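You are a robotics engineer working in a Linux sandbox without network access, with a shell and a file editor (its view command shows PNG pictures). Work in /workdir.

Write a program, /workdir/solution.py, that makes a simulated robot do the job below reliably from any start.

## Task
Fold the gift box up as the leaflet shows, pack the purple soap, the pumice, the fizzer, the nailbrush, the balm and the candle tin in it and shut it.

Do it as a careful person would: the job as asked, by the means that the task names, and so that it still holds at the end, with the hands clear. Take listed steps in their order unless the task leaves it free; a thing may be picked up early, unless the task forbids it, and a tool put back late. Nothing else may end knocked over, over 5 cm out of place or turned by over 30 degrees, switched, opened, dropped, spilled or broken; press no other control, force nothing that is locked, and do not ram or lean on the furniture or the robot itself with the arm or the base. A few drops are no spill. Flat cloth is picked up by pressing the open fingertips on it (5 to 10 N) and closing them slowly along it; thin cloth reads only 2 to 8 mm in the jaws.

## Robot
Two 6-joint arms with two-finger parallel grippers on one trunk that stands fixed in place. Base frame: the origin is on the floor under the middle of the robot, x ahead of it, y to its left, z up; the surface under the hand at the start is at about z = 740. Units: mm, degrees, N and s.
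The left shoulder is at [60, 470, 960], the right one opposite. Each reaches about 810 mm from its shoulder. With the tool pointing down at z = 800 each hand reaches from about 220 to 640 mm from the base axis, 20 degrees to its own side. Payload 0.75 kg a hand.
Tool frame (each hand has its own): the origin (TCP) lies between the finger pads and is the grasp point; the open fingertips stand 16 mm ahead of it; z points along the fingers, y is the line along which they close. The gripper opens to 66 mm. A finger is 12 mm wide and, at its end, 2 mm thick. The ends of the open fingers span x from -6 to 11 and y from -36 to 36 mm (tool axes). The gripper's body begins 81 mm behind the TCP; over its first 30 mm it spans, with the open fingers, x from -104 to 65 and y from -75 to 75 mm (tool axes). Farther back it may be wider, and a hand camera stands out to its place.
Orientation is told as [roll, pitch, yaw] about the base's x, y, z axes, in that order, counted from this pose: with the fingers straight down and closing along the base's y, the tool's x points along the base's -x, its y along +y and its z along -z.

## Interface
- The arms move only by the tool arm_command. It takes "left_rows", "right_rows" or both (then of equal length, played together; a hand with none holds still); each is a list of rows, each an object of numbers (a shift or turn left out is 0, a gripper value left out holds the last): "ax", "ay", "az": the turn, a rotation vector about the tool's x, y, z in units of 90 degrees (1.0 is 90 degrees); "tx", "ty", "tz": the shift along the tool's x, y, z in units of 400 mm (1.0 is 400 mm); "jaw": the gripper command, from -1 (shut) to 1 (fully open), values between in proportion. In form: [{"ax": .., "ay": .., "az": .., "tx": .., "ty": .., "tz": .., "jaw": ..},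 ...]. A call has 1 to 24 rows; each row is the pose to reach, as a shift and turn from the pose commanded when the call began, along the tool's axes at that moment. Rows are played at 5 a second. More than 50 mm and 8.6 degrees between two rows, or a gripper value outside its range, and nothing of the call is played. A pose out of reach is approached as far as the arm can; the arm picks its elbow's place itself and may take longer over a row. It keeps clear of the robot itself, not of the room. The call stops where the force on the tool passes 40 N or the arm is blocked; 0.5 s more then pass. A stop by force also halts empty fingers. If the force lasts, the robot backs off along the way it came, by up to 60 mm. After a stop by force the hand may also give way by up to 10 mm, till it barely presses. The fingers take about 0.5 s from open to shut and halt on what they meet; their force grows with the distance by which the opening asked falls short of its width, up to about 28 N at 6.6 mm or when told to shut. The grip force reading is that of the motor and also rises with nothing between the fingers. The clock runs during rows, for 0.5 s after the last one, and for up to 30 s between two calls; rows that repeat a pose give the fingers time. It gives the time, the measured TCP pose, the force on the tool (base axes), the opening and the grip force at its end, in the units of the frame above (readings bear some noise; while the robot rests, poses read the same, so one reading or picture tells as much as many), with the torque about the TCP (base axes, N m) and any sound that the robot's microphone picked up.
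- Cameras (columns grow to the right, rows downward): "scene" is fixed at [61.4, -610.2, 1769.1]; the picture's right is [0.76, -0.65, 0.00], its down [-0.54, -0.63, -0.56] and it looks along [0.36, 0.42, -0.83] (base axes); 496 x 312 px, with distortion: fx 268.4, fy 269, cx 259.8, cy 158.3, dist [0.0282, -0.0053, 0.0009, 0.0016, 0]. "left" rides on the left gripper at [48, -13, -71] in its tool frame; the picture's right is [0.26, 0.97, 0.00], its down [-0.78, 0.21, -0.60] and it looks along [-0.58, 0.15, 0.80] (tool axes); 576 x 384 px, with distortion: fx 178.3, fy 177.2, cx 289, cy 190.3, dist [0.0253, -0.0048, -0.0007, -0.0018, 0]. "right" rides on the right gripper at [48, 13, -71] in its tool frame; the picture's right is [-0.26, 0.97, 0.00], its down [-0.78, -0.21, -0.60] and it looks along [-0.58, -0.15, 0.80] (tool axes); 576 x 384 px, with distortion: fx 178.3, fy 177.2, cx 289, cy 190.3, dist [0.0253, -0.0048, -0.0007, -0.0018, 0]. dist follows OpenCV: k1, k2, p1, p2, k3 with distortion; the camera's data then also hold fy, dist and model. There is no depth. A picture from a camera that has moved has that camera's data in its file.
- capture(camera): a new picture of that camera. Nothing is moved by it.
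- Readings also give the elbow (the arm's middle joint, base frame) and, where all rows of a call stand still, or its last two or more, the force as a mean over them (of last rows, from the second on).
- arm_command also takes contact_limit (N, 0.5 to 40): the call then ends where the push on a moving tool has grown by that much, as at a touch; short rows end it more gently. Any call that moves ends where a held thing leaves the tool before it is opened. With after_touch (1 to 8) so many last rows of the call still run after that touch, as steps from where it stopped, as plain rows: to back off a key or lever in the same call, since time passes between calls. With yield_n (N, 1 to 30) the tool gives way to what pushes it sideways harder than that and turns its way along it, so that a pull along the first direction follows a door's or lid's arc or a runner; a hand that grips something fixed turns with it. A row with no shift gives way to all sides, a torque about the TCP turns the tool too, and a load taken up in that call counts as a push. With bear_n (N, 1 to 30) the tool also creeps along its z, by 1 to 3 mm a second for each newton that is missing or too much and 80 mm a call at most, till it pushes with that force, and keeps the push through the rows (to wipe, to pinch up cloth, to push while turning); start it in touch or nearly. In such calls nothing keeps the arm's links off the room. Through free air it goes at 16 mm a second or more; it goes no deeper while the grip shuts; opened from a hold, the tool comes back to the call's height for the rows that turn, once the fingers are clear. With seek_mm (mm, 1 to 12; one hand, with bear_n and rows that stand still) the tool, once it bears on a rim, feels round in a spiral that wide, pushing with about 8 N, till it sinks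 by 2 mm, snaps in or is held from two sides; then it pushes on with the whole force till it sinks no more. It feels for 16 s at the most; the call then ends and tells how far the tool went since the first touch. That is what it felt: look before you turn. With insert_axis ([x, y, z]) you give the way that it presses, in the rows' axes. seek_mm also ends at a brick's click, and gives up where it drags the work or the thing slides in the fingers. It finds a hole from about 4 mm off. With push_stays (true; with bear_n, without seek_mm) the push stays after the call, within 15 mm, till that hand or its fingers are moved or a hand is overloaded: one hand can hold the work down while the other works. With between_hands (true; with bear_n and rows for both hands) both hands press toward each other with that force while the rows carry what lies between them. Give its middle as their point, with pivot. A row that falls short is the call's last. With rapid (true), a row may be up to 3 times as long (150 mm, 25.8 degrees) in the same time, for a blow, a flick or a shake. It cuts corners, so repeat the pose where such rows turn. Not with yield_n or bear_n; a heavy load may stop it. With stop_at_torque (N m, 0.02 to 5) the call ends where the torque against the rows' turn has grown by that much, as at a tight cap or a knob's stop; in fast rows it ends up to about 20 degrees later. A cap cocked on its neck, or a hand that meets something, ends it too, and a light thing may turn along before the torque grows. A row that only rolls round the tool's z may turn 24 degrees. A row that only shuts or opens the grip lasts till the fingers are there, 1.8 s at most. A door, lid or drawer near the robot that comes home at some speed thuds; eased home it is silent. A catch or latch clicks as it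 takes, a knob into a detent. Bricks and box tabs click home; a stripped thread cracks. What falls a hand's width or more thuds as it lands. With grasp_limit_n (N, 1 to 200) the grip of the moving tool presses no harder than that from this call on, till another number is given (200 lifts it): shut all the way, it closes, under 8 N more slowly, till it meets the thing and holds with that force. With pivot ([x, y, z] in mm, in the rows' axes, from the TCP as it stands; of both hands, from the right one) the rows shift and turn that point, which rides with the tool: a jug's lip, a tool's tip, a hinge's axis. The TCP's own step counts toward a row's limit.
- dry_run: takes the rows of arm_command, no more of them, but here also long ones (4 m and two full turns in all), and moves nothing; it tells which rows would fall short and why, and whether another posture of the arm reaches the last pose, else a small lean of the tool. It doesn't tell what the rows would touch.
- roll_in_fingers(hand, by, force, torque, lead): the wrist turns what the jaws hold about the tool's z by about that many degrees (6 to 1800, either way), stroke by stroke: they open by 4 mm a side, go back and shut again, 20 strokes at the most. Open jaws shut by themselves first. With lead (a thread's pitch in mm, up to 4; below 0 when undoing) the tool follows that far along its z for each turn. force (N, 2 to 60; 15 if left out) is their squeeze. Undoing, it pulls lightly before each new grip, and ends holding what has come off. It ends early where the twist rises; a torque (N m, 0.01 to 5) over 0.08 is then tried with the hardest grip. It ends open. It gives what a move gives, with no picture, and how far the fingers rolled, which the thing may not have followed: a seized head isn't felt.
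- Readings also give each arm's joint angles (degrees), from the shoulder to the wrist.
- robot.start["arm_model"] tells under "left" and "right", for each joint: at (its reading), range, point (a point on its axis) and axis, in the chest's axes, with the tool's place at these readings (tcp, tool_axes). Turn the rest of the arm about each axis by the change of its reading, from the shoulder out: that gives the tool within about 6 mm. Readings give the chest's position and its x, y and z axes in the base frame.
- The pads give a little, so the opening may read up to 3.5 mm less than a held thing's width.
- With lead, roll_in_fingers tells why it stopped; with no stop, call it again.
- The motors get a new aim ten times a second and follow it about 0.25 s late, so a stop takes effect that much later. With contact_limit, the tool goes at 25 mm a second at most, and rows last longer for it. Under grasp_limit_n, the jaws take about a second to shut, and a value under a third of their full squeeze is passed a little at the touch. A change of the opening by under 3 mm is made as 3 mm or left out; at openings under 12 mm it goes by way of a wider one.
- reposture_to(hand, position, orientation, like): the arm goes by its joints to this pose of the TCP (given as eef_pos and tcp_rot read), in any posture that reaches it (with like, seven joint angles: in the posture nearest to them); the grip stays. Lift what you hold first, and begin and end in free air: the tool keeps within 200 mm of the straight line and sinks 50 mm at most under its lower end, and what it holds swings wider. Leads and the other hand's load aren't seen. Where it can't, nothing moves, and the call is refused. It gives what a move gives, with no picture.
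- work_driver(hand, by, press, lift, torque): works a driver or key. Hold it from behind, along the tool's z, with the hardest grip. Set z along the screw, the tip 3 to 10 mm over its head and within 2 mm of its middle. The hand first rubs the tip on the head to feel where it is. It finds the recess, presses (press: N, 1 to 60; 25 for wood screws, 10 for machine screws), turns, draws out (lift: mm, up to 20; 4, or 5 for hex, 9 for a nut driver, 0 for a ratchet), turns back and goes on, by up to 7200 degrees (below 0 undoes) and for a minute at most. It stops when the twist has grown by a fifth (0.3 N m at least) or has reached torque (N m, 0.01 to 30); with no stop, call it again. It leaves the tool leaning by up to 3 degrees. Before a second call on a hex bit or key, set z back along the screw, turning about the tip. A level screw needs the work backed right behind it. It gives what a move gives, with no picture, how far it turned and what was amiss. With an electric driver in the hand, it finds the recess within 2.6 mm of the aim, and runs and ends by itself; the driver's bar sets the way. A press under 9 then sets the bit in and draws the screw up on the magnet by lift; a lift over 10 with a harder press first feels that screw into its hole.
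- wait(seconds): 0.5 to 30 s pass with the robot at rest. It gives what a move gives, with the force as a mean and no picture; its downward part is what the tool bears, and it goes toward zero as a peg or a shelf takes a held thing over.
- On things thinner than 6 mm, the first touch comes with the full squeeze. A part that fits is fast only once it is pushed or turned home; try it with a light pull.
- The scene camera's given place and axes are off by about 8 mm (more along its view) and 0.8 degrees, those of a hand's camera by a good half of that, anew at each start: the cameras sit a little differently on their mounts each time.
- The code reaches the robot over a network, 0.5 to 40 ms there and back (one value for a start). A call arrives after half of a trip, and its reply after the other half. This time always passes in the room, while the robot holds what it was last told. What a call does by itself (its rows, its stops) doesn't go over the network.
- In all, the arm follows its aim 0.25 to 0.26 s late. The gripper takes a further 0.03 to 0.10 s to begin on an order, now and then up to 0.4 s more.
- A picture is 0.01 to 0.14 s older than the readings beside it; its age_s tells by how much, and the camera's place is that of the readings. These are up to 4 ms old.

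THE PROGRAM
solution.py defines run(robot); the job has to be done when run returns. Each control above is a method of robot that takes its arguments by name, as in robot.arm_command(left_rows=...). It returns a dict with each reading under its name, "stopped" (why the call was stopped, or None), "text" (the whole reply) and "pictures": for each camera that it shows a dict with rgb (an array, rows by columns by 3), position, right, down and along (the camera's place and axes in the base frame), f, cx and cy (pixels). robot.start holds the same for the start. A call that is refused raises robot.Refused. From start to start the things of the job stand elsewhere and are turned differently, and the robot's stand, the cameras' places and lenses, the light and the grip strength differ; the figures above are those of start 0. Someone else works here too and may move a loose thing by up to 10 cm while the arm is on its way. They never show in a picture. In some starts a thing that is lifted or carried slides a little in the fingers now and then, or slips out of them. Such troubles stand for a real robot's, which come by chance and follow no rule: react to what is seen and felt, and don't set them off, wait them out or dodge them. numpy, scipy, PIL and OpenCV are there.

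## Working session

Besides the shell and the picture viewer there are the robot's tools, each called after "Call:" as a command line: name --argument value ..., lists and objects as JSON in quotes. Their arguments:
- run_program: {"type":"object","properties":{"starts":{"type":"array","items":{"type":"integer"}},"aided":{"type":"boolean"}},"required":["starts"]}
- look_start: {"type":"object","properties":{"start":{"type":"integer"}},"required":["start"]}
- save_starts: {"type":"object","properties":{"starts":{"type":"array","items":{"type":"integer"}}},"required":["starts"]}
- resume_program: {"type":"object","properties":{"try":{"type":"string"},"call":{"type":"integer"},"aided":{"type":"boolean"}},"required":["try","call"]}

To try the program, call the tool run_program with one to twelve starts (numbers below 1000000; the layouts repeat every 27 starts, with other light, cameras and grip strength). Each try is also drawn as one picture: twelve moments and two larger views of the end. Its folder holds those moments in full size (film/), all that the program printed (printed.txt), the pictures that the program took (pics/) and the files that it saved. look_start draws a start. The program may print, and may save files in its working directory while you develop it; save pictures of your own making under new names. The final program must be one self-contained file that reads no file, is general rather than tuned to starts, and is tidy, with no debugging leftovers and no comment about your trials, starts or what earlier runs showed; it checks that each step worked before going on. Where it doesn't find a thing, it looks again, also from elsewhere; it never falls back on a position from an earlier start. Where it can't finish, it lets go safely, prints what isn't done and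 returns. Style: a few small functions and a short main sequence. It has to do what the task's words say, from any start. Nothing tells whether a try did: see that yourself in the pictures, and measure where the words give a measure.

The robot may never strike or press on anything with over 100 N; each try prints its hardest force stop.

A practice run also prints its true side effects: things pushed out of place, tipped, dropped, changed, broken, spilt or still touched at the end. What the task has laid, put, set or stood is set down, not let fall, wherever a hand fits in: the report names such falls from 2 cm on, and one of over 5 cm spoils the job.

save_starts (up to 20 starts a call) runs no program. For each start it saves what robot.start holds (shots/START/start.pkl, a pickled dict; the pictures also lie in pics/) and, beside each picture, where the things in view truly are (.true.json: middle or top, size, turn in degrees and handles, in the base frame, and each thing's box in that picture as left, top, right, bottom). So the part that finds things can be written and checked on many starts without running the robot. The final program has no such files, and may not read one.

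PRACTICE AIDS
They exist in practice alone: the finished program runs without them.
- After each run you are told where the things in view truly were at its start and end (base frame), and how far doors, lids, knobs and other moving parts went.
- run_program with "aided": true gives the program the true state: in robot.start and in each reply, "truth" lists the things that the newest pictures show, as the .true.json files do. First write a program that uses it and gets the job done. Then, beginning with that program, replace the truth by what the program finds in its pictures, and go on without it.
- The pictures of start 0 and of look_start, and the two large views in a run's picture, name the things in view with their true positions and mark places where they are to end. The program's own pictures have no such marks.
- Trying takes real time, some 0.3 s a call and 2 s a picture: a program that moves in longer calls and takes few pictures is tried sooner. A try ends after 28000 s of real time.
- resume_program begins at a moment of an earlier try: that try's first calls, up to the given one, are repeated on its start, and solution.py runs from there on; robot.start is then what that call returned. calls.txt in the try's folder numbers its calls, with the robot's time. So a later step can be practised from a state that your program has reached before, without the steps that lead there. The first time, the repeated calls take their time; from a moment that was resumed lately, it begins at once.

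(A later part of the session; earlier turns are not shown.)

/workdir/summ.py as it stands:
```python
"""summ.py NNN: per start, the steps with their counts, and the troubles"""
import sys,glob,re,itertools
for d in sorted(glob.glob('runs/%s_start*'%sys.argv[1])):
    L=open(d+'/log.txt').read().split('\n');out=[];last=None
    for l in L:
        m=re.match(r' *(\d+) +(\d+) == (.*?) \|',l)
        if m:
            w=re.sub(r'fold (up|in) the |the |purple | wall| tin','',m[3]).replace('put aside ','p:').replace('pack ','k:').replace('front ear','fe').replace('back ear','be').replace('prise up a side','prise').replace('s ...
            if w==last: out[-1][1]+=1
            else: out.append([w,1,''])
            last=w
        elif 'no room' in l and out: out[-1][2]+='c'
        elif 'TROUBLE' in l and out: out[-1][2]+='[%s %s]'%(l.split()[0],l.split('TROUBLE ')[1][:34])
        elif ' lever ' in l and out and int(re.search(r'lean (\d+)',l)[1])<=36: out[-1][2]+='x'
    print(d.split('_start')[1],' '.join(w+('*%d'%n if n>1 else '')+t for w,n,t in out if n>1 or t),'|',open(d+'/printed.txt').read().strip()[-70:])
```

Call:
run_program --starts '[279,314,322,324,325,326,327,330,332,335,338,339]' --aided true

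```text
start 279: the program ran to its end; ended at 231 s after 160 calls; force stops 0; side effects: none; picture: runs/082_start279/film.png
truly, at the start (base frame, mm): gift box middle [394.0, 148.0, 741.0], turned 150.0 degrees; purple soap middle [615.0, 486.0, 750.0], turned -102.0 degrees; gift box inside top [393.0, 146.0, 743.0], turned 150.0 degrees; pumice middle [519.0, 473.0, 750.0], turned -13.0 degrees; fizzer middle [464.0, -285.0, 749.0], turned 152.0 degrees; nailbrush middle [241.0, -308.0, 751.0], turned -153.0 degrees; balm middle [713.0, 289.0, 749.0], turned -41.0 degrees; candle tin middle [337.0, -308.0, 749.0], turned -41.0 degrees; gift box front wall middle [451.0, 250.0, 741.0], turned to -0.0 degrees (shut 90.0, open 0.0); gift box right front ear middle [354.0, 305.0, 741.0], turned to -0.0 degrees (shut 90.0, open 0.0); gift box wall top middle [466.0, 275.0, 741.0], turned to -0.0 degrees (shut 90.0, open 0.0); gift box inner wall middle [480.0, 300.0, 741.0], turned to 0.0 degrees (shut 90.0, open 0.0); gift box right side middle [296.0, 203.0, 741.0], turned to 0.0 degrees (shut 90.0, open 0.0); gift box left front ear middle [549.0, 195.0, 741.0], turned to -0.0 degrees (shut 90.0, open 0.0); gift box left side middle [491.0, 92.0, 741.0], turned to 0.0 degrees (shut 90.0, open 0.0); gift box back wall middle [336.0, 46.0, 741.0], turned to -0.0 degrees (shut 90.0, open 0.0)
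truly, at the end (base frame, mm): gift box middle [394.0, 148.0, 741.0], turned 150.0 degrees; gift box inside top [393.0, 146.0, 743.0], turned 150.0 degrees; fizzer middle [469.0, -486.0, 749.0], turned 125.0 degrees; nailbrush middle [223.0, -393.0, 751.0], turned -153.0 degrees; balm middle [353.0, 515.0, 749.0], turned -16.0 degrees; candle tin middle [609.0, -484.0, 749.0], turned -75.0 degrees; gift box inner wall middle [480.0, 300.0, 741.0], turned to 0.0 degrees (shut 90.0, open 0.0); gift box right front ear middle [354.0, 305.0, 741.0], turned to -0.0 degrees (shut 90.0, open 0.0); gift box wall top middle [466.0, 275.0, 741.0], turned to -0.0 degrees (shut 90.0, open 0.0); gift box front wall middle [451.0, 250.0, 741.0], turned to -0.0 degrees (shut 90.0, open 0.0); gift box left front ear middle [549.0, 195.0, 741.0], turned to -0.0 degrees (shut 90.0, open 0.0); gift box right side middle [296.0, 203.0, 741.0], turned to 0.0 degrees (shut 90.0, open 0.0); gift box left lid wing middle [368.0, -105.0, 741.0], turned to 0.0 degrees (shut 90.0, open 0.0); gift box left side middle [491.0, 92.0, 741.0], turned to 0.0 degrees (shut 90.0, open 0.0)
truly, parts that move: gift box front wall turns from 90 (shut) to 0 (open) degrees: -0 at the start, -0 to -0 on the way, -0 at the end; gift box right front ear turns from 90 (shut) to 0 (open) degrees: -0 at the start, -0 to -0 on the way, -0 at the end; gift box wall top turns from 90 (shut) to 0 (open) degrees: -0 at the start, -0 to -0 on the way, -0 at the end; gift box inner wall turns from 90 (shut) to 0 (open) degrees: 0 at the start, 0 to 0 on the way, 0 at the end; gift box right side turns from 90 (shut) to 0 (open) degrees: 0 at the start, 0 to 0 on the way, 0 at the end; gift box left front ear turns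 from 90 (shut) to 0 (open) degrees: -0 at the start, -0 to -0 on the way, -0 at the end; gift box left side turns from 90 (shut) to 0 (open) degrees: 0 at the start, 0 to 0 on the way, 0 at the end; gift box back wall turns from 90 (shut) to 0 (open) degrees: -0 at the start, -0 to -0 on the way, -0 at the end
FAILED at put aside nailbrush : Trouble('the nailbrush is not to be seen') t=231 cpu=37

start 314: the program ran to its end; ended at 1556 s after 896 calls; force stops 0; side effects: none; picture: runs/082_start314/film.png
truly, at the start (base frame, mm): gift box middle [491.0, 58.0, 741.0], turned 156.0 degrees; purple soap middle [338.0, 230.0, 750.0], turned -40.0 degrees; gift box inside top [490.0, 56.0, 743.0], turned 156.0 degrees; pumice middle [411.0, 473.0, 750.0], turned 34.0 degrees; fizzer middle [450.0, -383.0, 749.0], turned -104.0 degrees; nailbrush middle [687.0, -382.0, 751.0], turned -55.0 degrees; balm middle [408.0, 327.0, 749.0], turned 108.0 degrees; candle tin middle [556.0, -338.0, 749.0], turned 151.0 degrees; gift box lid middle [396.0, -151.0, 741.0], turned to 0.0 degrees (shut 90.0, open 0.0); gift box lid flap middle [352.0, -249.0, 741.0], turned to 0.0 degrees (shut 90.0, open 0.0); gift box left lid wing middle [487.0, -196.0, 741.0], turned to 0.0 degrees (shut 90.0, open 0.0); gift box right lid wing middle [302.0, -112.0, 741.0], turned to 0.0 degrees (shut 90.0, open 0.0); gift box back wall middle [442.0, -49.0, 741.0], turned to -0.0 degrees (shut 90.0, open 0.0); gift box left back ear middle [544.0, -95.0, 741.0], turned to 0.0 degrees (shut 90.0, open 0.0); gift box right side middle [388.0, 104.0, 741.0], turned to 0.0 degrees (shut 90.0, open 0.0); gift box right back ear middle [340.0, -2.0, 741.0], turned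 to 0.0 degrees (shut 90.0, open 0.0)
truly, at the end (base frame, mm): gift box wall top middle [383.0, 93.0, 793.0], turned to 84.8 degrees (shut 90.0, open 0.0); gift box front wall middle [382.0, 96.0, 767.0], turned to 89.5 degrees (shut 90.0, open 0.0); gift box inner wall middle [384.0, 89.0, 768.0], turned to 94.4 degrees (shut 90.0, open 0.0); gift box lid flap middle [384.0, 84.0, 769.0], turned to 86.5 degrees (shut 90.0, open 0.0); gift box back wall middle [411.0, -86.0, 767.0], turned to 87.6 degrees (shut 90.0, open 0.0)
truly, parts that move: gift box lid turns from 90 (shut) to 0 (open) degrees: 0 at the start, -2.2 to 93.6 on the way, 93.3 at the end; gift box lid flap turns from 90 (shut) to 0 (open) degrees: 0 at the start, 0 to 140 on the way, 86.5 at the end; gift box left lid wing turns from 90 (shut) to 0 (open) degrees: 0 at the start, 0 to 161 on the way, 95.2 at the end; gift box right lid wing turns from 90 (shut) to 0 (open) degrees: 0 at the start, 0 to 159.5 on the way, 92.1 at the end; gift box back wall turns from 90 (shut) to 0 (open) degrees: -0 at the start, -0.6 to 87.6 on the way, 87.6 at the end; gift box left back ear turns from 90 (shut) to 0 (open) degrees: 0 at the start, -30.7 to 154 on the way, 82.6 at the end; gift box right side turns from 90 (shut) to 0 (open) degrees: 0 at the start, 0 to 153.5 on the way, 88.9 at the end; gift box right back ear turns from 90 (shut) to 0 (open) degrees: 0 at the start, -45.2 to 153.7 on the way, 89.4 at the end
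DONE t=1556 cpu=79

start 322: the program ran to its end; ended at 1362 s after 773 calls; force stops 0; side effects: none; picture: runs/082_start322/film.png
truly, at the start (base frame, mm): gift box middle [416.0, -7.0, 741.0], turned 18.0 degrees; purple soap middle [675.0, 417.0, 750.0], turned -86.0 degrees; gift box inside top [416.0, -5.0, 743.0], turned 18.0 degrees; pumice middle [538.0, 305.0, 750.0], turned -53.0 degrees; fizzer middle [347.0, -353.0, 749.0], turned 145.0 degrees; nailbrush middle [657.0, -403.0, 751.0], turned -157.0 degrees; balm middle [478.0, 441.0, 749.0], turned -140.0 degrees; candle tin middle [480.0, -314.0, 749.0], turned 41.0 degrees; gift box left front ear middle [347.0, -154.0, 741.0], turned to -0.0 degrees (shut 90.0, open 0.0); gift box left side middle [310.0, -42.0, 741.0], turned to 0.0 degrees (shut 90.0, open 0.0); gift box front wall middle [453.0, -118.0, 741.0], turned to -0.0 degrees (shut 90.0, open 0.0); gift box wall top middle [462.0, -146.0, 741.0], turned to -0.0 degrees (shut 90.0, open 0.0); gift box inner wall middle [471.0, -173.0, 741.0], turned to -0.0 degrees (shut 90.0, open 0.0); gift box lid middle [345.0, 211.0, 741.0], turned to 0.0 degrees (shut 90.0, open 0.0); gift box left lid wing middle [247.0, 182.0, 741.0], turned to 0.0 degrees (shut 90.0, open 0.0); gift box back wall middle [380.0, 104.0, 741.0], turned to -0.0 degrees (shut 90.0, open 0.0)
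truly, at the end (base frame, mm): gift box wall top middle [384.0, -83.0, 793.0], turned to 86.1 degrees (shut 90.0, open 0.0); gift box back wall middle [416.0, 95.0, 767.0], turned to 87.7 degrees (shut 90.0, open 0.0); gift box front wall middle [384.0, -86.0, 767.0], turned to 89.5 degrees (shut 90.0, open 0.0); gift box inner wall middle [385.0, -79.0, 768.0], turned to 93.0 degrees (shut 90.0, open 0.0)
truly, parts that move: gift box left front ear turns from 90 (shut) to 0 (open) degrees: -0 at the start, -44.1 to 153.2 on the way, 89.6 at the end; gift box left side turns from 90 (shut) to 0 (open) degrees: 0 at the start, 0 to 153.3 on the way, 89.7 at the end; gift box front wall turns from 90 (shut) to 0 (open) degrees: -0 at the start, -0.2 to 90.6 on the way, 89.5 at the end; gift box wall top turns from 90 (shut) to 0 (open) degrees: -0 at the start, -0.1 to 88.4 on the way, 86.1 at the end; gift box inner wall turns from 90 (shut) to 0 (open) degrees: -0 at the start, -0.1 to 130.6 on the way, 93 at the end; gift box lid turns from 90 (shut) to 0 (open) degrees: 0 at the start, -1.1 to 94.5 on the way, 94.5 at the end; gift box left lid wing turns from 90 (shut) to 0 (open) degrees: 0 at the start, 0 to 157.6 on the way, 88.5 at the end; gift box back wall turns from 90 (shut) to 0 (open) degrees: -0 at the start, -0.8 to 87.7 on the way, 87.7 at the end
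DONE t=1362 cpu=65

start 324: the program ran to its end; ended at 91 s after 72 calls; force stops 0; side effects: none; picture: runs/082_start324/film.png
truly, at the start (base frame, mm): gift box middle [390.0, 13.0, 741.0], turned 12.0 degrees; purple soap middle [550.0, 255.0, 750.0], turned 81.0 degrees; gift box inside top [389.0, 14.0, 743.0], turned 12.0 degrees; pumice middle [572.0, 496.0, 750.0], turned 145.0 degrees; fizzer middle [681.0, -171.0, 749.0], turned 29.0 degrees; nailbrush middle [674.0, -369.0, 751.0], turned 100.0 degrees; balm middle [423.0, 543.0, 749.0], turned 128.0 degrees; candle tin middle [529.0, -372.0, 749.0], turned -107.0 degrees; gift box lid middle [342.0, 237.0, 741.0], turned to 0.0 degrees (shut 90.0, open 0.0); gift box back wall middle [365.0, 127.0, 741.0], turned to -0.0 degrees (shut 90.0, open 0.0); gift box right lid wing middle [441.0, 261.0, 741.0], turned to 0.0 degrees (shut 90.0, open 0.0); gift box left lid wing middle [242.0, 219.0, 741.0], turned to 0.0 degrees (shut 90.0, open 0.0); gift box right back ear middle [475.0, 150.0, 741.0], turned to 0.0 degrees (shut 90.0, open 0.0); gift box lid flap middle [320.0, 342.0, 741.0], turned to 0.0 degrees (shut 90.0, open 0.0); gift box left back ear middle [256.0, 104.0, 741.0], turned to 0.0 degrees (shut 90.0, open 0.0); gift box right side middle [499.0, 36.0, 741.0], turned to 0.0 degrees (shut 90.0, open 0.0)
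truly, at the end (base frame, mm): gift box middle [390.0, 13.0, 741.0], turned 12.0 degrees; purple soap middle [550.0, 255.0, 750.0], turned 81.0 degrees; gift box inside top [389.0, 14.0, 743.0], turned 12.0 degrees; pumice middle [572.0, 496.0, 750.0], turned 145.0 degrees; fizzer middle [728.0, -188.0, 749.0], turned 27.0 degrees; nailbrush middle [674.0, -369.0, 751.0], turned 100.0 degrees; balm middle [423.0, 543.0, 749.0], turned 128.0 degrees; candle tin middle [529.0, -372.0, 749.0], turned -107.0 degrees; gift box right lid wing middle [441.0, 261.0, 741.0], turned to 0.0 degrees (shut 90.0, open 0.0); gift box lid flap middle [320.0, 342.0, 741.0], turned to 0.0 degrees (shut 90.0, open 0.0); gift box lid middle [342.0, 237.0, 741.0], turned to 0.0 degrees (shut 90.0, open 0.0); gift box right back ear middle [475.0, 150.0, 741.0], turned to 0.0 degrees (shut 90.0, open 0.0); gift box inner wall middle [426.0, -158.0, 741.0], turned to 0.0 degrees (shut 90.0, open 0.0); gift box left lid wing middle [242.0, 219.0, 741.0], turned to 0.0 degrees (shut 90.0, open 0.0); gift box back wall middle [365.0, 127.0, 741.0], turned to -0.0 degrees (shut 90.0, open 0.0); gift box wall top middle [420.0, -130.0, 741.0], turned to -0.0 degrees (shut 90.0, open 0.0)
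truly, parts that move: gift box lid turns from 90 (shut) to 0 (open) degrees: 0 at the start, 0 to 0 on the way, 0 at the end; gift box back wall turns from 90 (shut) to 0 (open) degrees: -0 at the start, -0 to -0 on the way, -0 at the end; gift box right lid wing turns from 90 (shut) to 0 (open) degrees: 0 at the start, 0 to 0 on the way, 0 at the end; gift box left lid wing turns from 90 (shut) to 0 (open) degrees: 0 at the start, 0 to 0 on the way, 0 at the end; gift box right back ear turns from 90 (shut) to 0 (open) degrees: 0 at the start, 0 to 0 on the way, 0 at the end; gift box lid flap turns from 90 (shut) to 0 (open) degrees: 0 at the start, 0 to 0 on the way, 0 at the end; gift box left back ear turns from 90 (shut) to 0 (open) degrees: 0 at the start, 0 to 0 on the way, 0 at the end; gift box right side turns from 90 (shut) to 0 (open) degrees: 0 at the start, 0 to 0 on the way, 0 at the end
FAILED at put aside fizzer : Trouble('could not put aside the fizzer') t=91 cpu=17

start 325: the program ran to its end; ended at 1367 s after 781 calls; force stops 0; side effects: none; picture: runs/082_start325/film.png
truly, at the start (base frame, mm): gift box middle [373.0, -4.0, 741.0], turned 37.0 degrees; purple soap middle [493.0, 334.0, 750.0], turned 136.0 degrees; gift box inside top [372.0, -3.0, 743.0], turned 37.0 degrees; pumice middle [632.0, 357.0, 750.0], turned 140.0 degrees; fizzer middle [334.0, -420.0, 749.0], turned -132.0 degrees; nailbrush middle [441.0, -279.0, 751.0], turned 27.0 degrees; balm middle [538.0, 241.0, 749.0], turned 61.0 degrees; candle tin middle [639.0, -426.0, 749.0], turned -173.0 degrees; gift box back wall middle [303.0, 90.0, 741.0], turned to -0.0 degrees (shut 90.0, open 0.0); gift box left front ear middle [353.0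, -165.0, 741.0], turned to -0.0 degrees (shut 90.0, open 0.0); gift box right back ear middle [393.0, 157.0, 741.0], turned to 0.0 degrees (shut 90.0, open 0.0); gift box left side middle [283.0, -71.0, 741.0], turned to 0.0 degrees (shut 90.0, open 0.0); gift box lid middle [236.0, 180.0, 741.0], turned to -0.0 degrees (shut 90.0, open 0.0); gift box right lid wing middle [316.0, 244.0, 741.0], turned to 0.0 degrees (shut 90.0, open 0.0); gift box front wall middle [443.0, -98.0, 741.0], turned to -0.0 degrees (shut 90.0, open 0.0); gift box wall top middle [460.0, -121.0, 741.0], turned to -0.0 degrees (shut 90.0, open 0.0)
truly, at the end (base frame, mm): gift box inside top [415.0, 12.0, 743.0], turned -11.0 degrees; gift box wall top middle [399.0, -77.0, 793.0], turned to 83.6 degrees (shut 90.0, open 0.0); gift box front wall middle [398.0, -80.0, 767.0], turned to 89.5 degrees (shut 90.0, open 0.0)
truly, parts that move: gift box back wall turns from 90 (shut) to 0 (open) degrees: -0 at the start, -0.9 to 88 on the way, 88 at the end; gift box left front ear turns from 90 (shut) to 0 (open) degrees: -0 at the start, -41.7 to 154.2 on the way, 89.6 at the end; gift box right back ear turns from 90 (shut) to 0 (open) degrees: 0 at the start, -32.4 to 153.1 on the way, 90 at the end; gift box left side turns from 90 (shut) to 0 (open) degrees: 0 at the start, 0 to 152.5 on the way, 89.3 at the end; gift box lid turns from 90 (shut) to 0 (open) degrees: -0 at the start, -1.2 to 94.1 on the way, 94.1 at the end; gift box right lid wing turns from 90 (shut) to 0 (open) degrees: 0 at the start, 0 to 160 on the way, 90.4 at the end; gift box front wall turns from 90 (shut) to 0 (open) degrees: -0 at the start, -0.3 to 90.6 on the way, 89.5 at the end; gift box wall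 top turns from 90 (shut) to 0 (open) degrees: -0 at the start, -0.1 to 85.2 on the way, 83.6 at the end
DONE t=1367 cpu=64

start 326: the program ran to its end; ended at 1329 s after 752 calls; force stops 0; side effects: none; picture: runs/082_start326/film.png
truly, at the start (base frame, mm): gift box middle [474.0, -18.0, 741.0], turned 4.0 degrees; purple soap middle [344.0, 392.0, 750.0], turned -41.0 degrees; gift box inside top [474.0, -16.0, 743.0], turned 4.0 degrees; pumice middle [665.0, 307.0, 750.0], turned -17.0 degrees; fizzer middle [360.0, -296.0, 749.0], turned 33.0 degrees; nailbrush middle [480.0, -372.0, 751.0], turned -58.0 degrees; balm middle [708.0, 427.0, 749.0], turned -127.0 degrees; candle tin middle [495.0, -525.0, 749.0], turned 144.0 degrees; gift box left front ear middle [370.0, -142.0, 741.0], turned to -0.0 degrees (shut 90.0, open 0.0); gift box inner wall middle [485.0, -192.0, 741.0], turned to 0.0 degrees (shut 90.0, open 0.0); gift box wall top middle [484.0, -164.0, 741.0], turned to -0.0 degrees (shut 90.0, open 0.0); gift box front wall middle [482.0, -135.0, 741.0], turned to -0.0 degrees (shut 90.0, open 0.0); gift box left side middle [362.0, -25.0, 741.0], turned to 0.0 degrees (shut 90.0, open 0.0); gift box right front ear middle [593.0, -128.0, 741.0], turned to -0.0 degrees (shut 90.0, open 0.0); gift box left back ear middle [355.0, 92.0, 741.0], turned to 0.0 degrees (shut 90.0, open 0.0); gift box right side middle [586.0, -10.0, 741.0], turned to 0.0 degrees (shut 90.0, open 0.0)
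truly, at the end (base frame, mm): gift box middle [406.0, 1.0, 741.0], turned -11.0 degrees; gift box inside top [406.0, 2.0, 743.0], turned -11.0 degrees; gift box left back ear middle [365.0, 98.0, 767.0], turned to 89.4 degrees (shut 90.0, open 0.0); gift box back wall middle [423.0, 92.0, 767.0], turned to 87.6 degrees (shut 90.0, open 0.0); gift box lid middle [407.0, 8.0, 791.0], turned to 93.3 degrees (shut 90.0, open 0.0); gift box left lid wing middle [325.0, 20.0, 771.0], turned to 89.1 degrees (shut 90.0, open 0.0); gift box left side middle [320.0, 17.0, 767.0], turned to 89.6 degrees (shut 90.0, open 0.0); gift box wall top middle [390.0, -86.0, 793.0], turned to 85.9 degrees (shut 90.0, open 0.0)
truly, parts that move: gift box left front ear turns from 90 (shut) to 0 (open) degrees: -0 at the start, -43 to 153.8 on the way, 89.6 at the end; gift box inner wall turns from 90 (shut) to 0 (open) degrees: 0 at the start, 0 to 132.3 on the way, 93.3 at the end; gift box wall top turns from 90 (shut) to 0 (open) degrees: -0 at the start, -0.1 to 87.8 on the way, 85.9 at the end; gift box front wall turns from 90 (shut) to 0 (open) degrees: -0 at the start, -0.2 to 90.6 on the way, 89.5 at the end; gift box left side turns from 90 (shut) to 0 (open) degrees: 0 at the start, 0 to 152.9 on the way, 89.6 at the end; gift box right front ear turns from 90 (shut) to 0 (open) degrees: -0 at the start, -31.4 to 153.5 on the way, 89.6 at the end; gift box left back ear turns from 90 (shut) to 0 (open) degrees: 0 at the start, -43.4 to 152.5 on the way, 89.4 at the end; gift box right side turns from 90 (shut) to 0 (open) degrees: 0 at the start, 0 to 149.8 on the way, 89 at the end
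DONE t=1328 cpu=60

start 327: the program ran to its end; ended at 1415 s after 809 calls; force stops 0; side effects: none; picture: runs/082_start327/film.png
truly, at the start (base frame, mm): gift box middle [406.0, -24.0, 741.0], turned 26.0 degrees; purple soap middle [375.0, 402.0, 750.0], turned 12.0 degrees; gift box inside top [405.0, -22.0, 743.0], turned 26.0 degrees; pumice middle [665.0, 451.0, 750.0], turned 70.0 degrees; fizzer middle [601.0, -268.0, 749.0], turned 37.0 degrees; nailbrush middle [692.0, -348.0, 751.0], turned 19.0 degrees; balm middle [535.0, 282.0, 749.0], turned 16.0 degrees; candle tin middle [532.0, -454.0, 749.0], turned 9.0 degrees; gift box left front ear middle [357.0, -179.0, 741.0], turned to -0.0 degrees (shut 90.0, open 0.0); gift box front wall middle [457.0, -129.0, 741.0], turned to -0.0 degrees (shut 90.0, open 0.0); gift box wall top middle [470.0, -155.0, 741.0], turned to -0.0 degrees (shut 90.0, open 0.0); gift box inner wall middle [483.0, -181.0, 741.0], turned to -0.0 degrees (shut 90.0, open 0.0); gift box left side middle [305.0, -73.0, 741.0], turned to 0.0 degrees (shut 90.0, open 0.0); gift box back wall middle [354.0, 81.0, 741.0], turned to -0.0 degrees (shut 90.0, open 0.0); gift box lid middle [305.0, 182.0, 741.0], turned to -0.0 degrees (shut 90.0, open 0.0); gift box left lid wing middle [212.0, 140.0, 741.0], turned to 0.0 degrees (shut 90.0, open 0.0)
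truly, at the end (base frame, mm): gift box inside top [419.0, 2.0, 743.0], turned -10.0 degrees; gift box wall top middle [402.0, -87.0, 793.0], turned to 87.8 degrees (shut 90.0, open 0.0); gift box front wall middle [402.0, -90.0, 767.0], turned to 89.4 degrees (shut 90.0, open 0.0); gift box back wall middle [435.0, 91.0, 767.0], turned to 88.1 degrees (shut 90.0, open 0.0); gift box inner wall middle [403.0, -83.0, 768.0], turned to 91.4 degrees (shut 90.0, open 0.0)
truly, parts that move: gift box left front ear turns from 90 (shut) to 0 (open) degrees: -0 at the start, -40.4 to 152.7 on the way, 89.6 at the end; gift box front wall turns from 90 (shut) to 0 (open) degrees: -0 at the start, -0.2 to 90.6 on the way, 89.4 at the end; gift box wall top turns from 90 (shut) to 0 (open) degrees: -0 at the start, -0.1 to 89.9 on the way, 87.8 at the end; gift box inner wall turns from 90 (shut) to 0 (open) degrees: -0 at the start, -0.1 to 129.8 on the way, 91.4 at the end; gift box left side turns from 90 (shut) to 0 (open) degrees: 0 at the start, 0 to 152.2 on the way, 89.1 at the end; gift box back wall turns from 90 (shut) to 0 (open) degrees: -0 at the start, -0.9 to 88.1 on the way, 88.1 at the end; gift box lid turns from 90 (shut) to 0 (open) degrees: -0 at the start, -1.2 to 94.1 on the way, 94.1 at the end; gift box left lid wing turns from 90 (shut) to 0 (open) degrees: 0 at the start, 0 to 158.3 on the way, 89.6 at the end
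DONE t=1415 cpu=71

start 330: the program ran to its end; ended at 1359 s after 777 calls; force stops 0; side effects: none; picture: runs/082_start330/film.png
truly, at the start (base frame, mm): gift box middle [431.0, -90.0, 741.0], turned 8.0 degrees; purple soap middle [423.0, 447.0, 750.0], turned -131.0 degrees; gift box inside top [431.0, -88.0, 743.0], turned 8.0 degrees; pumice middle [649.0, 425.0, 750.0], turned 123.0 degrees; fizzer middle [434.0, -394.0, 749.0], turned 21.0 degrees; nailbrush middle [367.0, -473.0, 751.0], turned -153.0 degrees; balm middle [597.0, 263.0, 749.0], turned -100.0 degrees; candle tin middle [525.0, -358.0, 749.0], turned 70.0 degrees; gift box left front ear middle [336.0, -221.0, 741.0], turned to -0.0 degrees (shut 90.0, open 0.0); gift box front wall middle [447.0, -206.0, 741.0], turned to -0.0 degrees (shut 90.0, open 0.0); gift box left lid wing middle [298.0, 127.0, 741.0], turned to 0.0 degrees (shut 90.0, open 0.0); gift box wall top middle [451.0, -234.0, 741.0], turned to -0.0 degrees (shut 90.0, open 0.0); gift box inner wall middle [455.0, -263.0, 741.0], turned to 0.0 degrees (shut 90.0, open 0.0); gift box lid middle [399.0, 137.0, 741.0], turned to 0.0 degrees (shut 90.0, open 0.0); gift box left back ear middle [304.0, 11.0, 741.0], turned to 0.0 degrees (shut 90.0, open 0.0); gift box left side middle [320.0, -105.0, 741.0], turned to 0.0 degrees (shut 90.0, open 0.0)
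truly, at the end (base frame, mm): gift box inside top [404.0, 6.0, 743.0], turned -11.0 degrees; gift box wall top middle [388.0, -83.0, 793.0], turned to 88.3 degrees (shut 90.0, open 0.0); gift box front wall middle [387.0, -86.0, 767.0], turned to 89.4 degrees (shut 90.0, open 0.0); gift box inner wall middle [388.0, -79.0, 768.0], turned to 90.9 degrees (shut 90.0, open 0.0)
truly, parts that move: gift box left front ear turns from 90 (shut) to 0 (open) degrees: -0 at the start, -39.6 to 153.9 on the way, 89.6 at the end; gift box front wall turns from 90 (shut) to 0 (open) degrees: -0 at the start, -0.2 to 90.6 on the way, 89.4 at the end; gift box left lid wing turns from 90 (shut) to 0 (open) degrees: 0 at the start, 0 to 160.2 on the way, 90.6 at the end; gift box wall top turns from 90 (shut) to 0 (open) degrees: -0 at the start, -0.1 to 90.2 on the way, 88.3 at the end; gift box inner wall turns from 90 (shut) to 0 (open) degrees: 0 at the start, -0.1 to 132.3 on the way, 90.9 at the end; gift box lid turns from 90 (shut) to 0 (open) degrees: 0 at the start, -1.1 to 94.3 on the way, 94.3 at the end; gift box left back ear turns from 90 (shut) to 0 (open) degrees: 0 at the start, -40 to 152.3 on the way, 89.6 at the end; gift box left side turns from 90 (shut) to 0 (open) degrees: 0 at the start, 0 to 151.9 on the way, 89.4 at the end
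DONE t=1359 cpu=61

start 332: the program ran to its end; ended at 1368 s after 780 calls; force stops 0; side effects: none; picture: runs/082_start332/film.png
truly, at the start (base frame, mm): gift box middle [459.0, -48.0, 741.0], turned 27.0 degrees; purple soap middle [461.0, 441.0, 750.0], turned 102.0 degrees; gift box inside top [458.0, -46.0, 743.0], turned 27.0 degrees; pumice middle [591.0, 338.0, 750.0], turned -29.0 degrees; fizzer middle [519.0, -495.0, 749.0], turned 116.0 degrees; nailbrush middle [466.0, -408.0, 751.0], turned -141.0 degrees; balm middle [655.0, 230.0, 749.0], turned 14.0 degrees; candle tin middle [591.0, -310.0, 749.0], turned -25.0 degrees; gift box left side middle [359.0, -98.0, 741.0], turned to 0.0 degrees (shut 90.0, open 0.0); gift box left front ear middle [412.0, -203.0, 741.0], turned to -0.0 degrees (shut 90.0, open 0.0); gift box left back ear middle [307.0, 6.0, 741.0], turned to 0.0 degrees (shut 90.0, open 0.0); gift box front wall middle [512.0, -153.0, 741.0], turned to -0.0 degrees (shut 90.0, open 0.0); gift box wall top middle [525.0, -179.0, 741.0], turned to -0.0 degrees (shut 90.0, open 0.0); gift box back wall middle [407.0, 57.0, 741.0], turned to -0.0 degrees (shut 90.0, open 0.0); gift box inner wall middle [537.0, -204.0, 741.0], turned to -0.0 degrees (shut 90.0, open 0.0); gift box left lid wing middle [264.0, 114.0, 741.0], turned to 0.0 degrees (shut 90.0, open 0.0)
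truly, at the end (base frame, mm): gift box inside top [408.0, 12.0, 743.0], turned -11.0 degrees; gift box wall top middle [391.0, -76.0, 793.0], turned to 86.7 degrees (shut 90.0, open 0.0); gift box front wall middle [391.0, -79.0, 767.0], turned to 89.4 degrees (shut 90.0, open 0.0); gift box inner wall middle [392.0, -72.0, 768.0], turned to 92.5 degrees (shut 90.0, open 0.0)
truly, parts that move: gift box left side turns from 90 (shut) to 0 (open) degrees: 0 at the start, 0 to 155.5 on the way, 89.9 at the end; gift box left front ear turns from 90 (shut) to 0 (open) degrees: -0 at the start, -51.3 to 153.7 on the way, 89.6 at the end; gift box left back ear turns from 90 (shut) to 0 (open) degrees: 0 at the start, -51.7 to 153.3 on the way, 89.5 at the end; gift box front wall turns from 90 (shut) to 0 (open) degrees: -0 at the start, -0.3 to 90.6 on the way, 89.4 at the end; gift box wall top turns from 90 (shut) to 0 (open) degrees: -0 at the start, -0.1 to 88.6 on the way, 86.7 at the end; gift box back wall turns from 90 (shut) to 0 (open) degrees: -0 at the start, -0.5 to 87.7 on the way, 87.7 at the end; gift box inner wall turns from 90 (shut) to 0 (open) degrees: -0 at the start, -0.1 to 133.9 on the way, 92.5 at the end; gift box left lid wing turns from 90 (shut) to 0 (open) degrees: 0 at the start, 0 to 158.2 on the way, 89.2 at the end
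DONE t=1368 cpu=62

start 335: the program ran to its end; ended at 1299 s after 738 calls; force stops 0; side effects: none; picture: runs/082_start335/film.png
truly, at the start (base frame, mm): gift box middle [379.0, -15.0, 741.0], turned 14.0 degrees; purple soap middle [478.0, 469.0, 750.0], turned -74.0 degrees; gift box inside top [378.0, -13.0, 743.0], turned 14.0 degrees; pumice middle [694.0, 397.0, 750.0], turned 35.0 degrees; nailbrush middle [495.0, -306.0, 751.0], turned 41.0 degrees; balm middle [311.0, 454.0, 749.0], turned 6.0 degrees; candle tin middle [368.0, -520.0, 749.0], turned 79.0 degrees; gift box front wall middle [408.0, -128.0, 741.0], turned to -0.0 degrees (shut 90.0, open 0.0); gift box wall top middle [415.0, -156.0, 741.0], turned to -0.0 degrees (shut 90.0, open 0.0); gift box inner wall middle [422.0, -184.0, 741.0], turned to 0.0 degrees (shut 90.0, open 0.0); gift box left front ear middle [299.0, -156.0, 741.0], turned to -0.0 degrees (shut 90.0, open 0.0); gift box right front ear middle [516.0, -101.0, 741.0], turned to -0.0 degrees (shut 90.0, open 0.0); gift box back wall middle [350.0, 99.0, 741.0], turned to -0.0 degrees (shut 90.0, open 0.0); gift box left side middle [270.0, -42.0, 741.0], turned to 0.0 degrees (shut 90.0, open 0.0); gift box lid middle [322.0, 207.0, 741.0], turned to 0.0 degrees (shut 90.0, open 0.0); gift box left back ear middle [241.0, 71.0, 741.0], turned to 0.0 degrees (shut 90.0, open 0.0)
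truly, at the end (base frame, mm): gift box wall top middle [390.0, -87.0, 793.0], turned to 85.8 degrees (shut 90.0, open 0.0); gift box front wall middle [389.0, -90.0, 767.0], turned to 89.5 degrees (shut 90.0, open 0.0); gift box back wall middle [422.0, 91.0, 767.0], turned to 87.8 degrees (shut 90.0, open 0.0); gift box inner wall middle [391.0, -83.0, 768.0], turned to 93.3 degrees (shut 90.0, open 0.0)
truly, parts that move: gift box front wall turns from 90 (shut) to 0 (open) degrees: -0 at the start, -0.2 to 90.6 on the way, 89.5 at the end; gift box wall top turns from 90 (shut) to 0 (open) degrees: -0 at the start, -0 to 90.3 on the way, 85.8 at the end; gift box inner wall turns from 90 (shut) to 0 (open) degrees: 0 at the start, 0 to 132.5 on the way, 93.3 at the end; gift box left front ear turns from 90 (shut) to 0 (open) degrees: -0 at the start, -41.7 to 153.9 on the way, 89.6 at the end; gift box right front ear turns from 90 (shut) to 0 (open) degrees: -0 at the start, -30.8 to 153.9 on the way, 89.6 at the end; gift box back wall turns from 90 (shut) to 0 (open) degrees: -0 at the start, -0.6 to 87.8 on the way, 87.8 at the end; gift box left side turns from 90 (shut) to 0 (open) degrees: 0 at the start, 0 to 152.6 on the way, 89.1 at the end; gift box lid turns from 90 (shut) to 0 (open) degrees: 0 at the start, -1.7 to 94.3 on the way, 94.3 at the end
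DONE t=1299 cpu=54

start 338: the program ran to its end; ended at 1386 s after 795 calls; force stops 0; side effects: none; picture: runs/082_start338/film.png
truly, at the start (base frame, mm): gift box middle [427.0, -56.0, 741.0], turned 8.0 degrees; purple soap middle [297.0, 384.0, 750.0], turned 118.0 degrees; gift box inside top [427.0, -54.0, 743.0], turned 8.0 degrees; pumice middle [411.0, 369.0, 750.0], turned -48.0 degrees; fizzer middle [341.0, -481.0, 749.0], turned -84.0 degrees; nailbrush middle [382.0, -339.0, 751.0], turned 42.0 degrees; balm middle [575.0, 379.0, 749.0], turned -65.0 degrees; candle tin middle [643.0, -281.0, 749.0], turned -161.0 degrees; gift box left lid wing middle [292.0, 159.0, 741.0], turned to 0.0 degrees (shut 90.0, open 0.0); gift box left back ear middle [299.0, 43.0, 741.0], turned to 0.0 degrees (shut 90.0, open 0.0); gift box lid middle [393.0, 171.0, 741.0], turned to 0.0 degrees (shut 90.0, open 0.0); gift box back wall middle [410.0, 60.0, 741.0], turned to -0.0 degrees (shut 90.0, open 0.0); gift box left front ear middle [333.0, -189.0, 741.0], turned to -0.0 degrees (shut 90.0, open 0.0); gift box left side middle [316.0, -73.0, 741.0], turned to 0.0 degrees (shut 90.0, open 0.0); gift box lid flap middle [377.0, 277.0, 741.0], turned to 0.0 degrees (shut 90.0, open 0.0); gift box right lid wing middle [494.0, 189.0, 741.0], turned to 0.0 degrees (shut 90.0, open 0.0)
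truly, at the end (base frame, mm): gift box inside top [400.0, 4.0, 743.0], turned -10.0 degrees; gift box left back ear middle [358.0, 100.0, 767.0], turned to 89.5 degrees (shut 90.0, open 0.0); gift box wall top middle [385.0, -85.0, 793.0], turned to 83.8 degrees (shut 90.0, open 0.0); gift box back wall middle [416.0, 94.0, 767.0], turned to 87.7 degrees (shut 90.0, open 0.0); gift box front wall middle [385.0, -88.0, 767.0], turned to 89.5 degrees (shut 90.0, open 0.0); gift box inner wall middle [386.0, -81.0, 768.0], turned to 95.3 degrees (shut 90.0, open 0.0)
truly, parts that move: gift box left lid wing turns from 90 (shut) to 0 (open) degrees: 0 at the start, 0 to 156.8 on the way, 90.7 at the end; gift box left back ear turns from 90 (shut) to 0 (open) degrees: 0 at the start, -45.5 to 152.9 on the way, 89.5 at the end; gift box lid turns from 90 (shut) to 0 (open) degrees: 0 at the start, -1.1 to 94.5 on the way, 94.5 at the end; gift box back wall turns from 90 (shut) to 0 (open) degrees: -0 at the start, -0.7 to 87.7 on the way, 87.7 at the end; gift box left front ear turns from 90 (shut) to 0 (open) degrees: -0 at the start, -45.2 to 153.8 on the way, 89.6 at the end; gift box left side turns from 90 (shut) to 0 (open) degrees: 0 at the start, 0 to 153.6 on the way, 89.5 at the end; gift box lid flap turns from 90 (shut) to 0 (open) degrees: 0 at the start, 0 to 140.5 on the way, 85.3 at the end; gift box right lid wing turns from 90 (shut) to 0 (open) degrees: 0 at the start, 0 to 159.6 on the way, 90.3 at the end
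DONE t=1386 cpu=70

start 339: the program ran to its end; ended at 1280 s after 734 calls; force stops 0; side effects: none; picture: runs/082_start339/film.png
truly, at the start (base frame, mm): gift box middle [419.0, -102.0, 741.0], turned 26.0 degrees; purple soap middle [576.0, 345.0, 750.0], turned 173.0 degrees; gift box inside top [419.0, -100.0, 743.0], turned 26.0 degrees; pumice middle [317.0, 396.0, 750.0], turned 165.0 degrees; fizzer middle [277.0, -380.0, 749.0], turned 94.0 degrees; nailbrush middle [384.0, -386.0, 751.0], turned -103.0 degrees; balm middle [660.0, 416.0, 749.0], turned 143.0 degrees; candle tin middle [520.0, -384.0, 749.0], turned -81.0 degrees; gift box left side middle [319.0, -152.0, 741.0], turned to 0.0 degrees (shut 90.0, open 0.0); gift box left front ear middle [371.0, -257.0, 741.0], turned to -0.0 degrees (shut 90.0, open 0.0); gift box left back ear middle [267.0, -47.0, 741.0], turned to 0.0 degrees (shut 90.0, open 0.0); gift box lid middle [317.0, 103.0, 741.0], turned to 0.0 degrees (shut 90.0, open 0.0); gift box front wall middle [472.0, -207.0, 741.0], turned to -0.0 degrees (shut 90.0, open 0.0); gift box left lid wing middle [225.0, 61.0, 741.0], turned to 0.0 degrees (shut 90.0, open 0.0); gift box back wall middle [367.0, 3.0, 741.0], turned to -0.0 degrees (shut 90.0, open 0.0); gift box wall top middle [484.0, -233.0, 741.0], turned to -0.0 degrees (shut 90.0, open 0.0)
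truly, at the end (base frame, mm): gift box middle [412.0, 2.0, 741.0], turned -10.0 degrees; gift box wall top middle [397.0, -85.0, 793.0], turned to 86.3 degrees (shut 90.0, open 0.0); gift box back wall middle [429.0, 93.0, 767.0], turned to 88.0 degrees (shut 90.0, open 0.0); gift box front wall middle [396.0, -89.0, 767.0], turned to 89.5 degrees (shut 90.0, open 0.0); gift box inner wall middle [397.0, -82.0, 768.0], turned to 92.9 degrees (shut 90.0, open 0.0)
truly, parts that move: gift box left side turns from 90 (shut) to 0 (open) degrees: 0 at the start, 0 to 151.9 on the way, 89 at the end; gift box left front ear turns from 90 (shut) to 0 (open) degrees: -0 at the start, -39.3 to 153.5 on the way, 89.6 at the end; gift box left back ear turns from 90 (shut) to 0 (open) degrees: 0 at the start, -39.7 to 153.2 on the way, 90 at the end; gift box lid turns from 90 (shut) to 0 (open) degrees: 0 at the start, -1.2 to 94.1 on the way, 94.1 at the end; gift box front wall turns from 90 (shut) to 0 (open) degrees: -0 at the start, -0.2 to 90.6 on the way, 89.5 at the end; gift box left lid wing turns from 90 (shut) to 0 (open) degrees: 0 at the start, 0 to 160 on the way, 91.9 at the end; gift box back wall turns from 90 (shut) to 0 (open) degrees: -0 at the start, -0.4 to 88 on the way, 88 at the end; gift box wall top turns from 90 (shut) to 0 (open) degrees: -0 at the start, -0.1 to 88.1 on the way, 86.3 at the end
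DONE t=1280 cpu=56
```

```bash
cd /workdir; python3 summ.py 082 | cut -c1-330; echo; sed -n '/put aside nailbrush/,$p' runs/082_start279/log.txt | cut -c1-160 | head -14; echo; grep -v "^ *[0-9]* *[0-9]* fit" runs/082_start324/log.txt | cut -c1-150 | head -30
```

```text
279 p:nailbrush[114 the nailbrush is not held well] | de nailbrush : Trouble('the nailbrush is not to be seen') t=231 cpu=37
314 prise*2cx side-x side+*2 side-*2 be-*2c roll front*3c[443 the front wall does not come uprig] flap*2 wing-x wing+*2 wing-*3 k:balm*2[764 stopped in row 3 (left hand): the ] | DONE t=1556 cpu=79
322 side+*2 side-*2 be+*2c roll front*2c flap*2 wing+x wing+*2 wing-*2 | DONE t=1362 cpu=65
324 p:fizzer*7[59 the fizzer is not held well]cccccc | t aside fizzer : Trouble('could not put aside the fizzer') t=91 cpu=17
325 side+*2 side-*2 be+*2c roll front*2c flap*2 wing+x wing+*2 wing-*2 | DONE t=1367 cpu=64
326 side+*3 side-*2 be+*2c roll front*2c flap*2 wing+x wing+*2 wing-*2 | DONE t=1328 cpu=60
327 prisex side+*2 side-*2 be+*2c fe-*2c roll front*2c flap*2 wing+x wing+*2 wing-*2 | DONE t=1415 cpu=71
330 p:candle[97 the candle tin is not held well] side+*3x side-*2 be+*2c roll front*2c flap*2 wing+x wing+*2 wing-*2 | DONE t=1359 cpu=61
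332 side+*3x side-*2 be+*2c roll front*2c flap*2 wing+*3 wing-*2 | DONE t=1368 cpu=62
335 prisex side+*2 side-*2 be+*2c roll front*2c flap*2 wing+x wing+*2 wing-*2 | DONE t=1299 cpu=54
338 side+*3x side-*2 be+*2c roll front*2c flap*2 wing+x wing+*2 wing-*2 | DONE t=1386 cpu=70
339 side+*3 side-*2 be+*2c roll front*2c flap*2 wing+x wing+*2 wing-*2 | DONE t=1280 cpu=56

 106  157 == put aside nailbrush | box (394,141,149) 
 106  157 score ((72,right))
 108  165 spot nailbrush ok 0.72 (233,-312,24) #28 true (241,-308,-153) z751 tilt0
 114  174 take nailbrush right (-90,-30,0) level 1.5 w 0.0
 114  174 TROUBLE the nailbrush is not held well
 159  228 spot nailbrush BAD 0.54 (213,-397,30) #49 true (223,-393,-153) z751 tilt0
 159  228 Traceback (most recent call last):
  File "<string>", line 107, in run
  File "/workdir/src/h_main.py", line 85, in clear_table
    work_on_item(job, "put aside", name, lambda: is_handy(job, job.items[name][:3, 3]), park)
    ~~~~~~~~~~~~^^^^^^^^^^^^^^^^^^^^^^^^^^^^^^^^^^^^^^^^^^^^^^^^^^^^^^^^^^^^^^^^^^^^^^^^^^^^^
  File "/workdir/src/h_main.py", line 63, in work_on_item
    job.seek(name)
    ~~~~~~~~^^^^^^

  51   50 spot pumice ok 0.84 (570,497,147) #24 true (572,496,145) z750 tilt0
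  51   50 spot purple soap ok 0.77 (547,257,78) #24 true (550,255,81) z750 tilt0
  51   50 spot balm ok 0.86 (421,544,0) #24 true (423,543,128) z749 tilt0
  51   50 spot nailbrush ok 0.81 (675,-366,102) #24 true (674,-369,100) z751 tilt0
  51   50 spot candle tin ok 0.86 (532,-369,0) #24 true (529,-372,-107) z749 tilt0
  51   50 spot fizzer ok 0.86 (677,-167,0) #24 true (681,-171,29) z749 tilt0
  51   50 == put aside fizzer | box (389,15,12) 
  51   50 score ((55,right))
  53   61 spot fizzer ok 0.84 (680,-165,0) #25 true (681,-171,29) z749 tilt0
  59   72 take fizzer right (300,30,0) level 0.4 w 0.0
  59   72 TROUBLE the fizzer is not held well
  63   76 spot fizzer ok 0.85 (727,-183,0) #26 true (728,-188,27) z749 tilt0
  63   76 == put aside fizzer | box (389,15,12) 
  63   76 no room no hand gets there
  66   80 spot fizzer ok 0.86 (727,-183,0) #27 true (728,-188,27) z749 tilt0
  66   80 == put aside fizzer | box (389,15,12) 
  66   80 no room no hand gets there
  67   80 spot fizzer ok 0.86 (727,-183,0) #28 true (728,-188,27) z749 tilt0
  67   80 == put aside fizzer | box (389,15,12) 
  67   80 no room no hand gets there
  68   80 spot fizzer ok 0.86 (727,-183,0) #29 true (728,-188,27) z749 tilt0
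  68   80 == put aside fizzer | box (389,15,12) 
  68   80 no room no hand gets there
  69   80 spot fizzer ok 0.86 (728,-183,0) #30 true (728,-188,27) z749 tilt0
  69   80 == put aside fizzer | box (389,15,12) 
  69   80 no room no hand gets there
  70   80 spot fizzer ok 0.86 (728,-183,0) #31 true (728,-188,27) z749 tilt0
  70   80 == put aside fizzer | box (389,15,12) 
  70   80 no room no hand gets there
  71   80 spot fizzer ok 0.86 (728,-183,0) #32 true (728,-188,27) z749 tilt0
```

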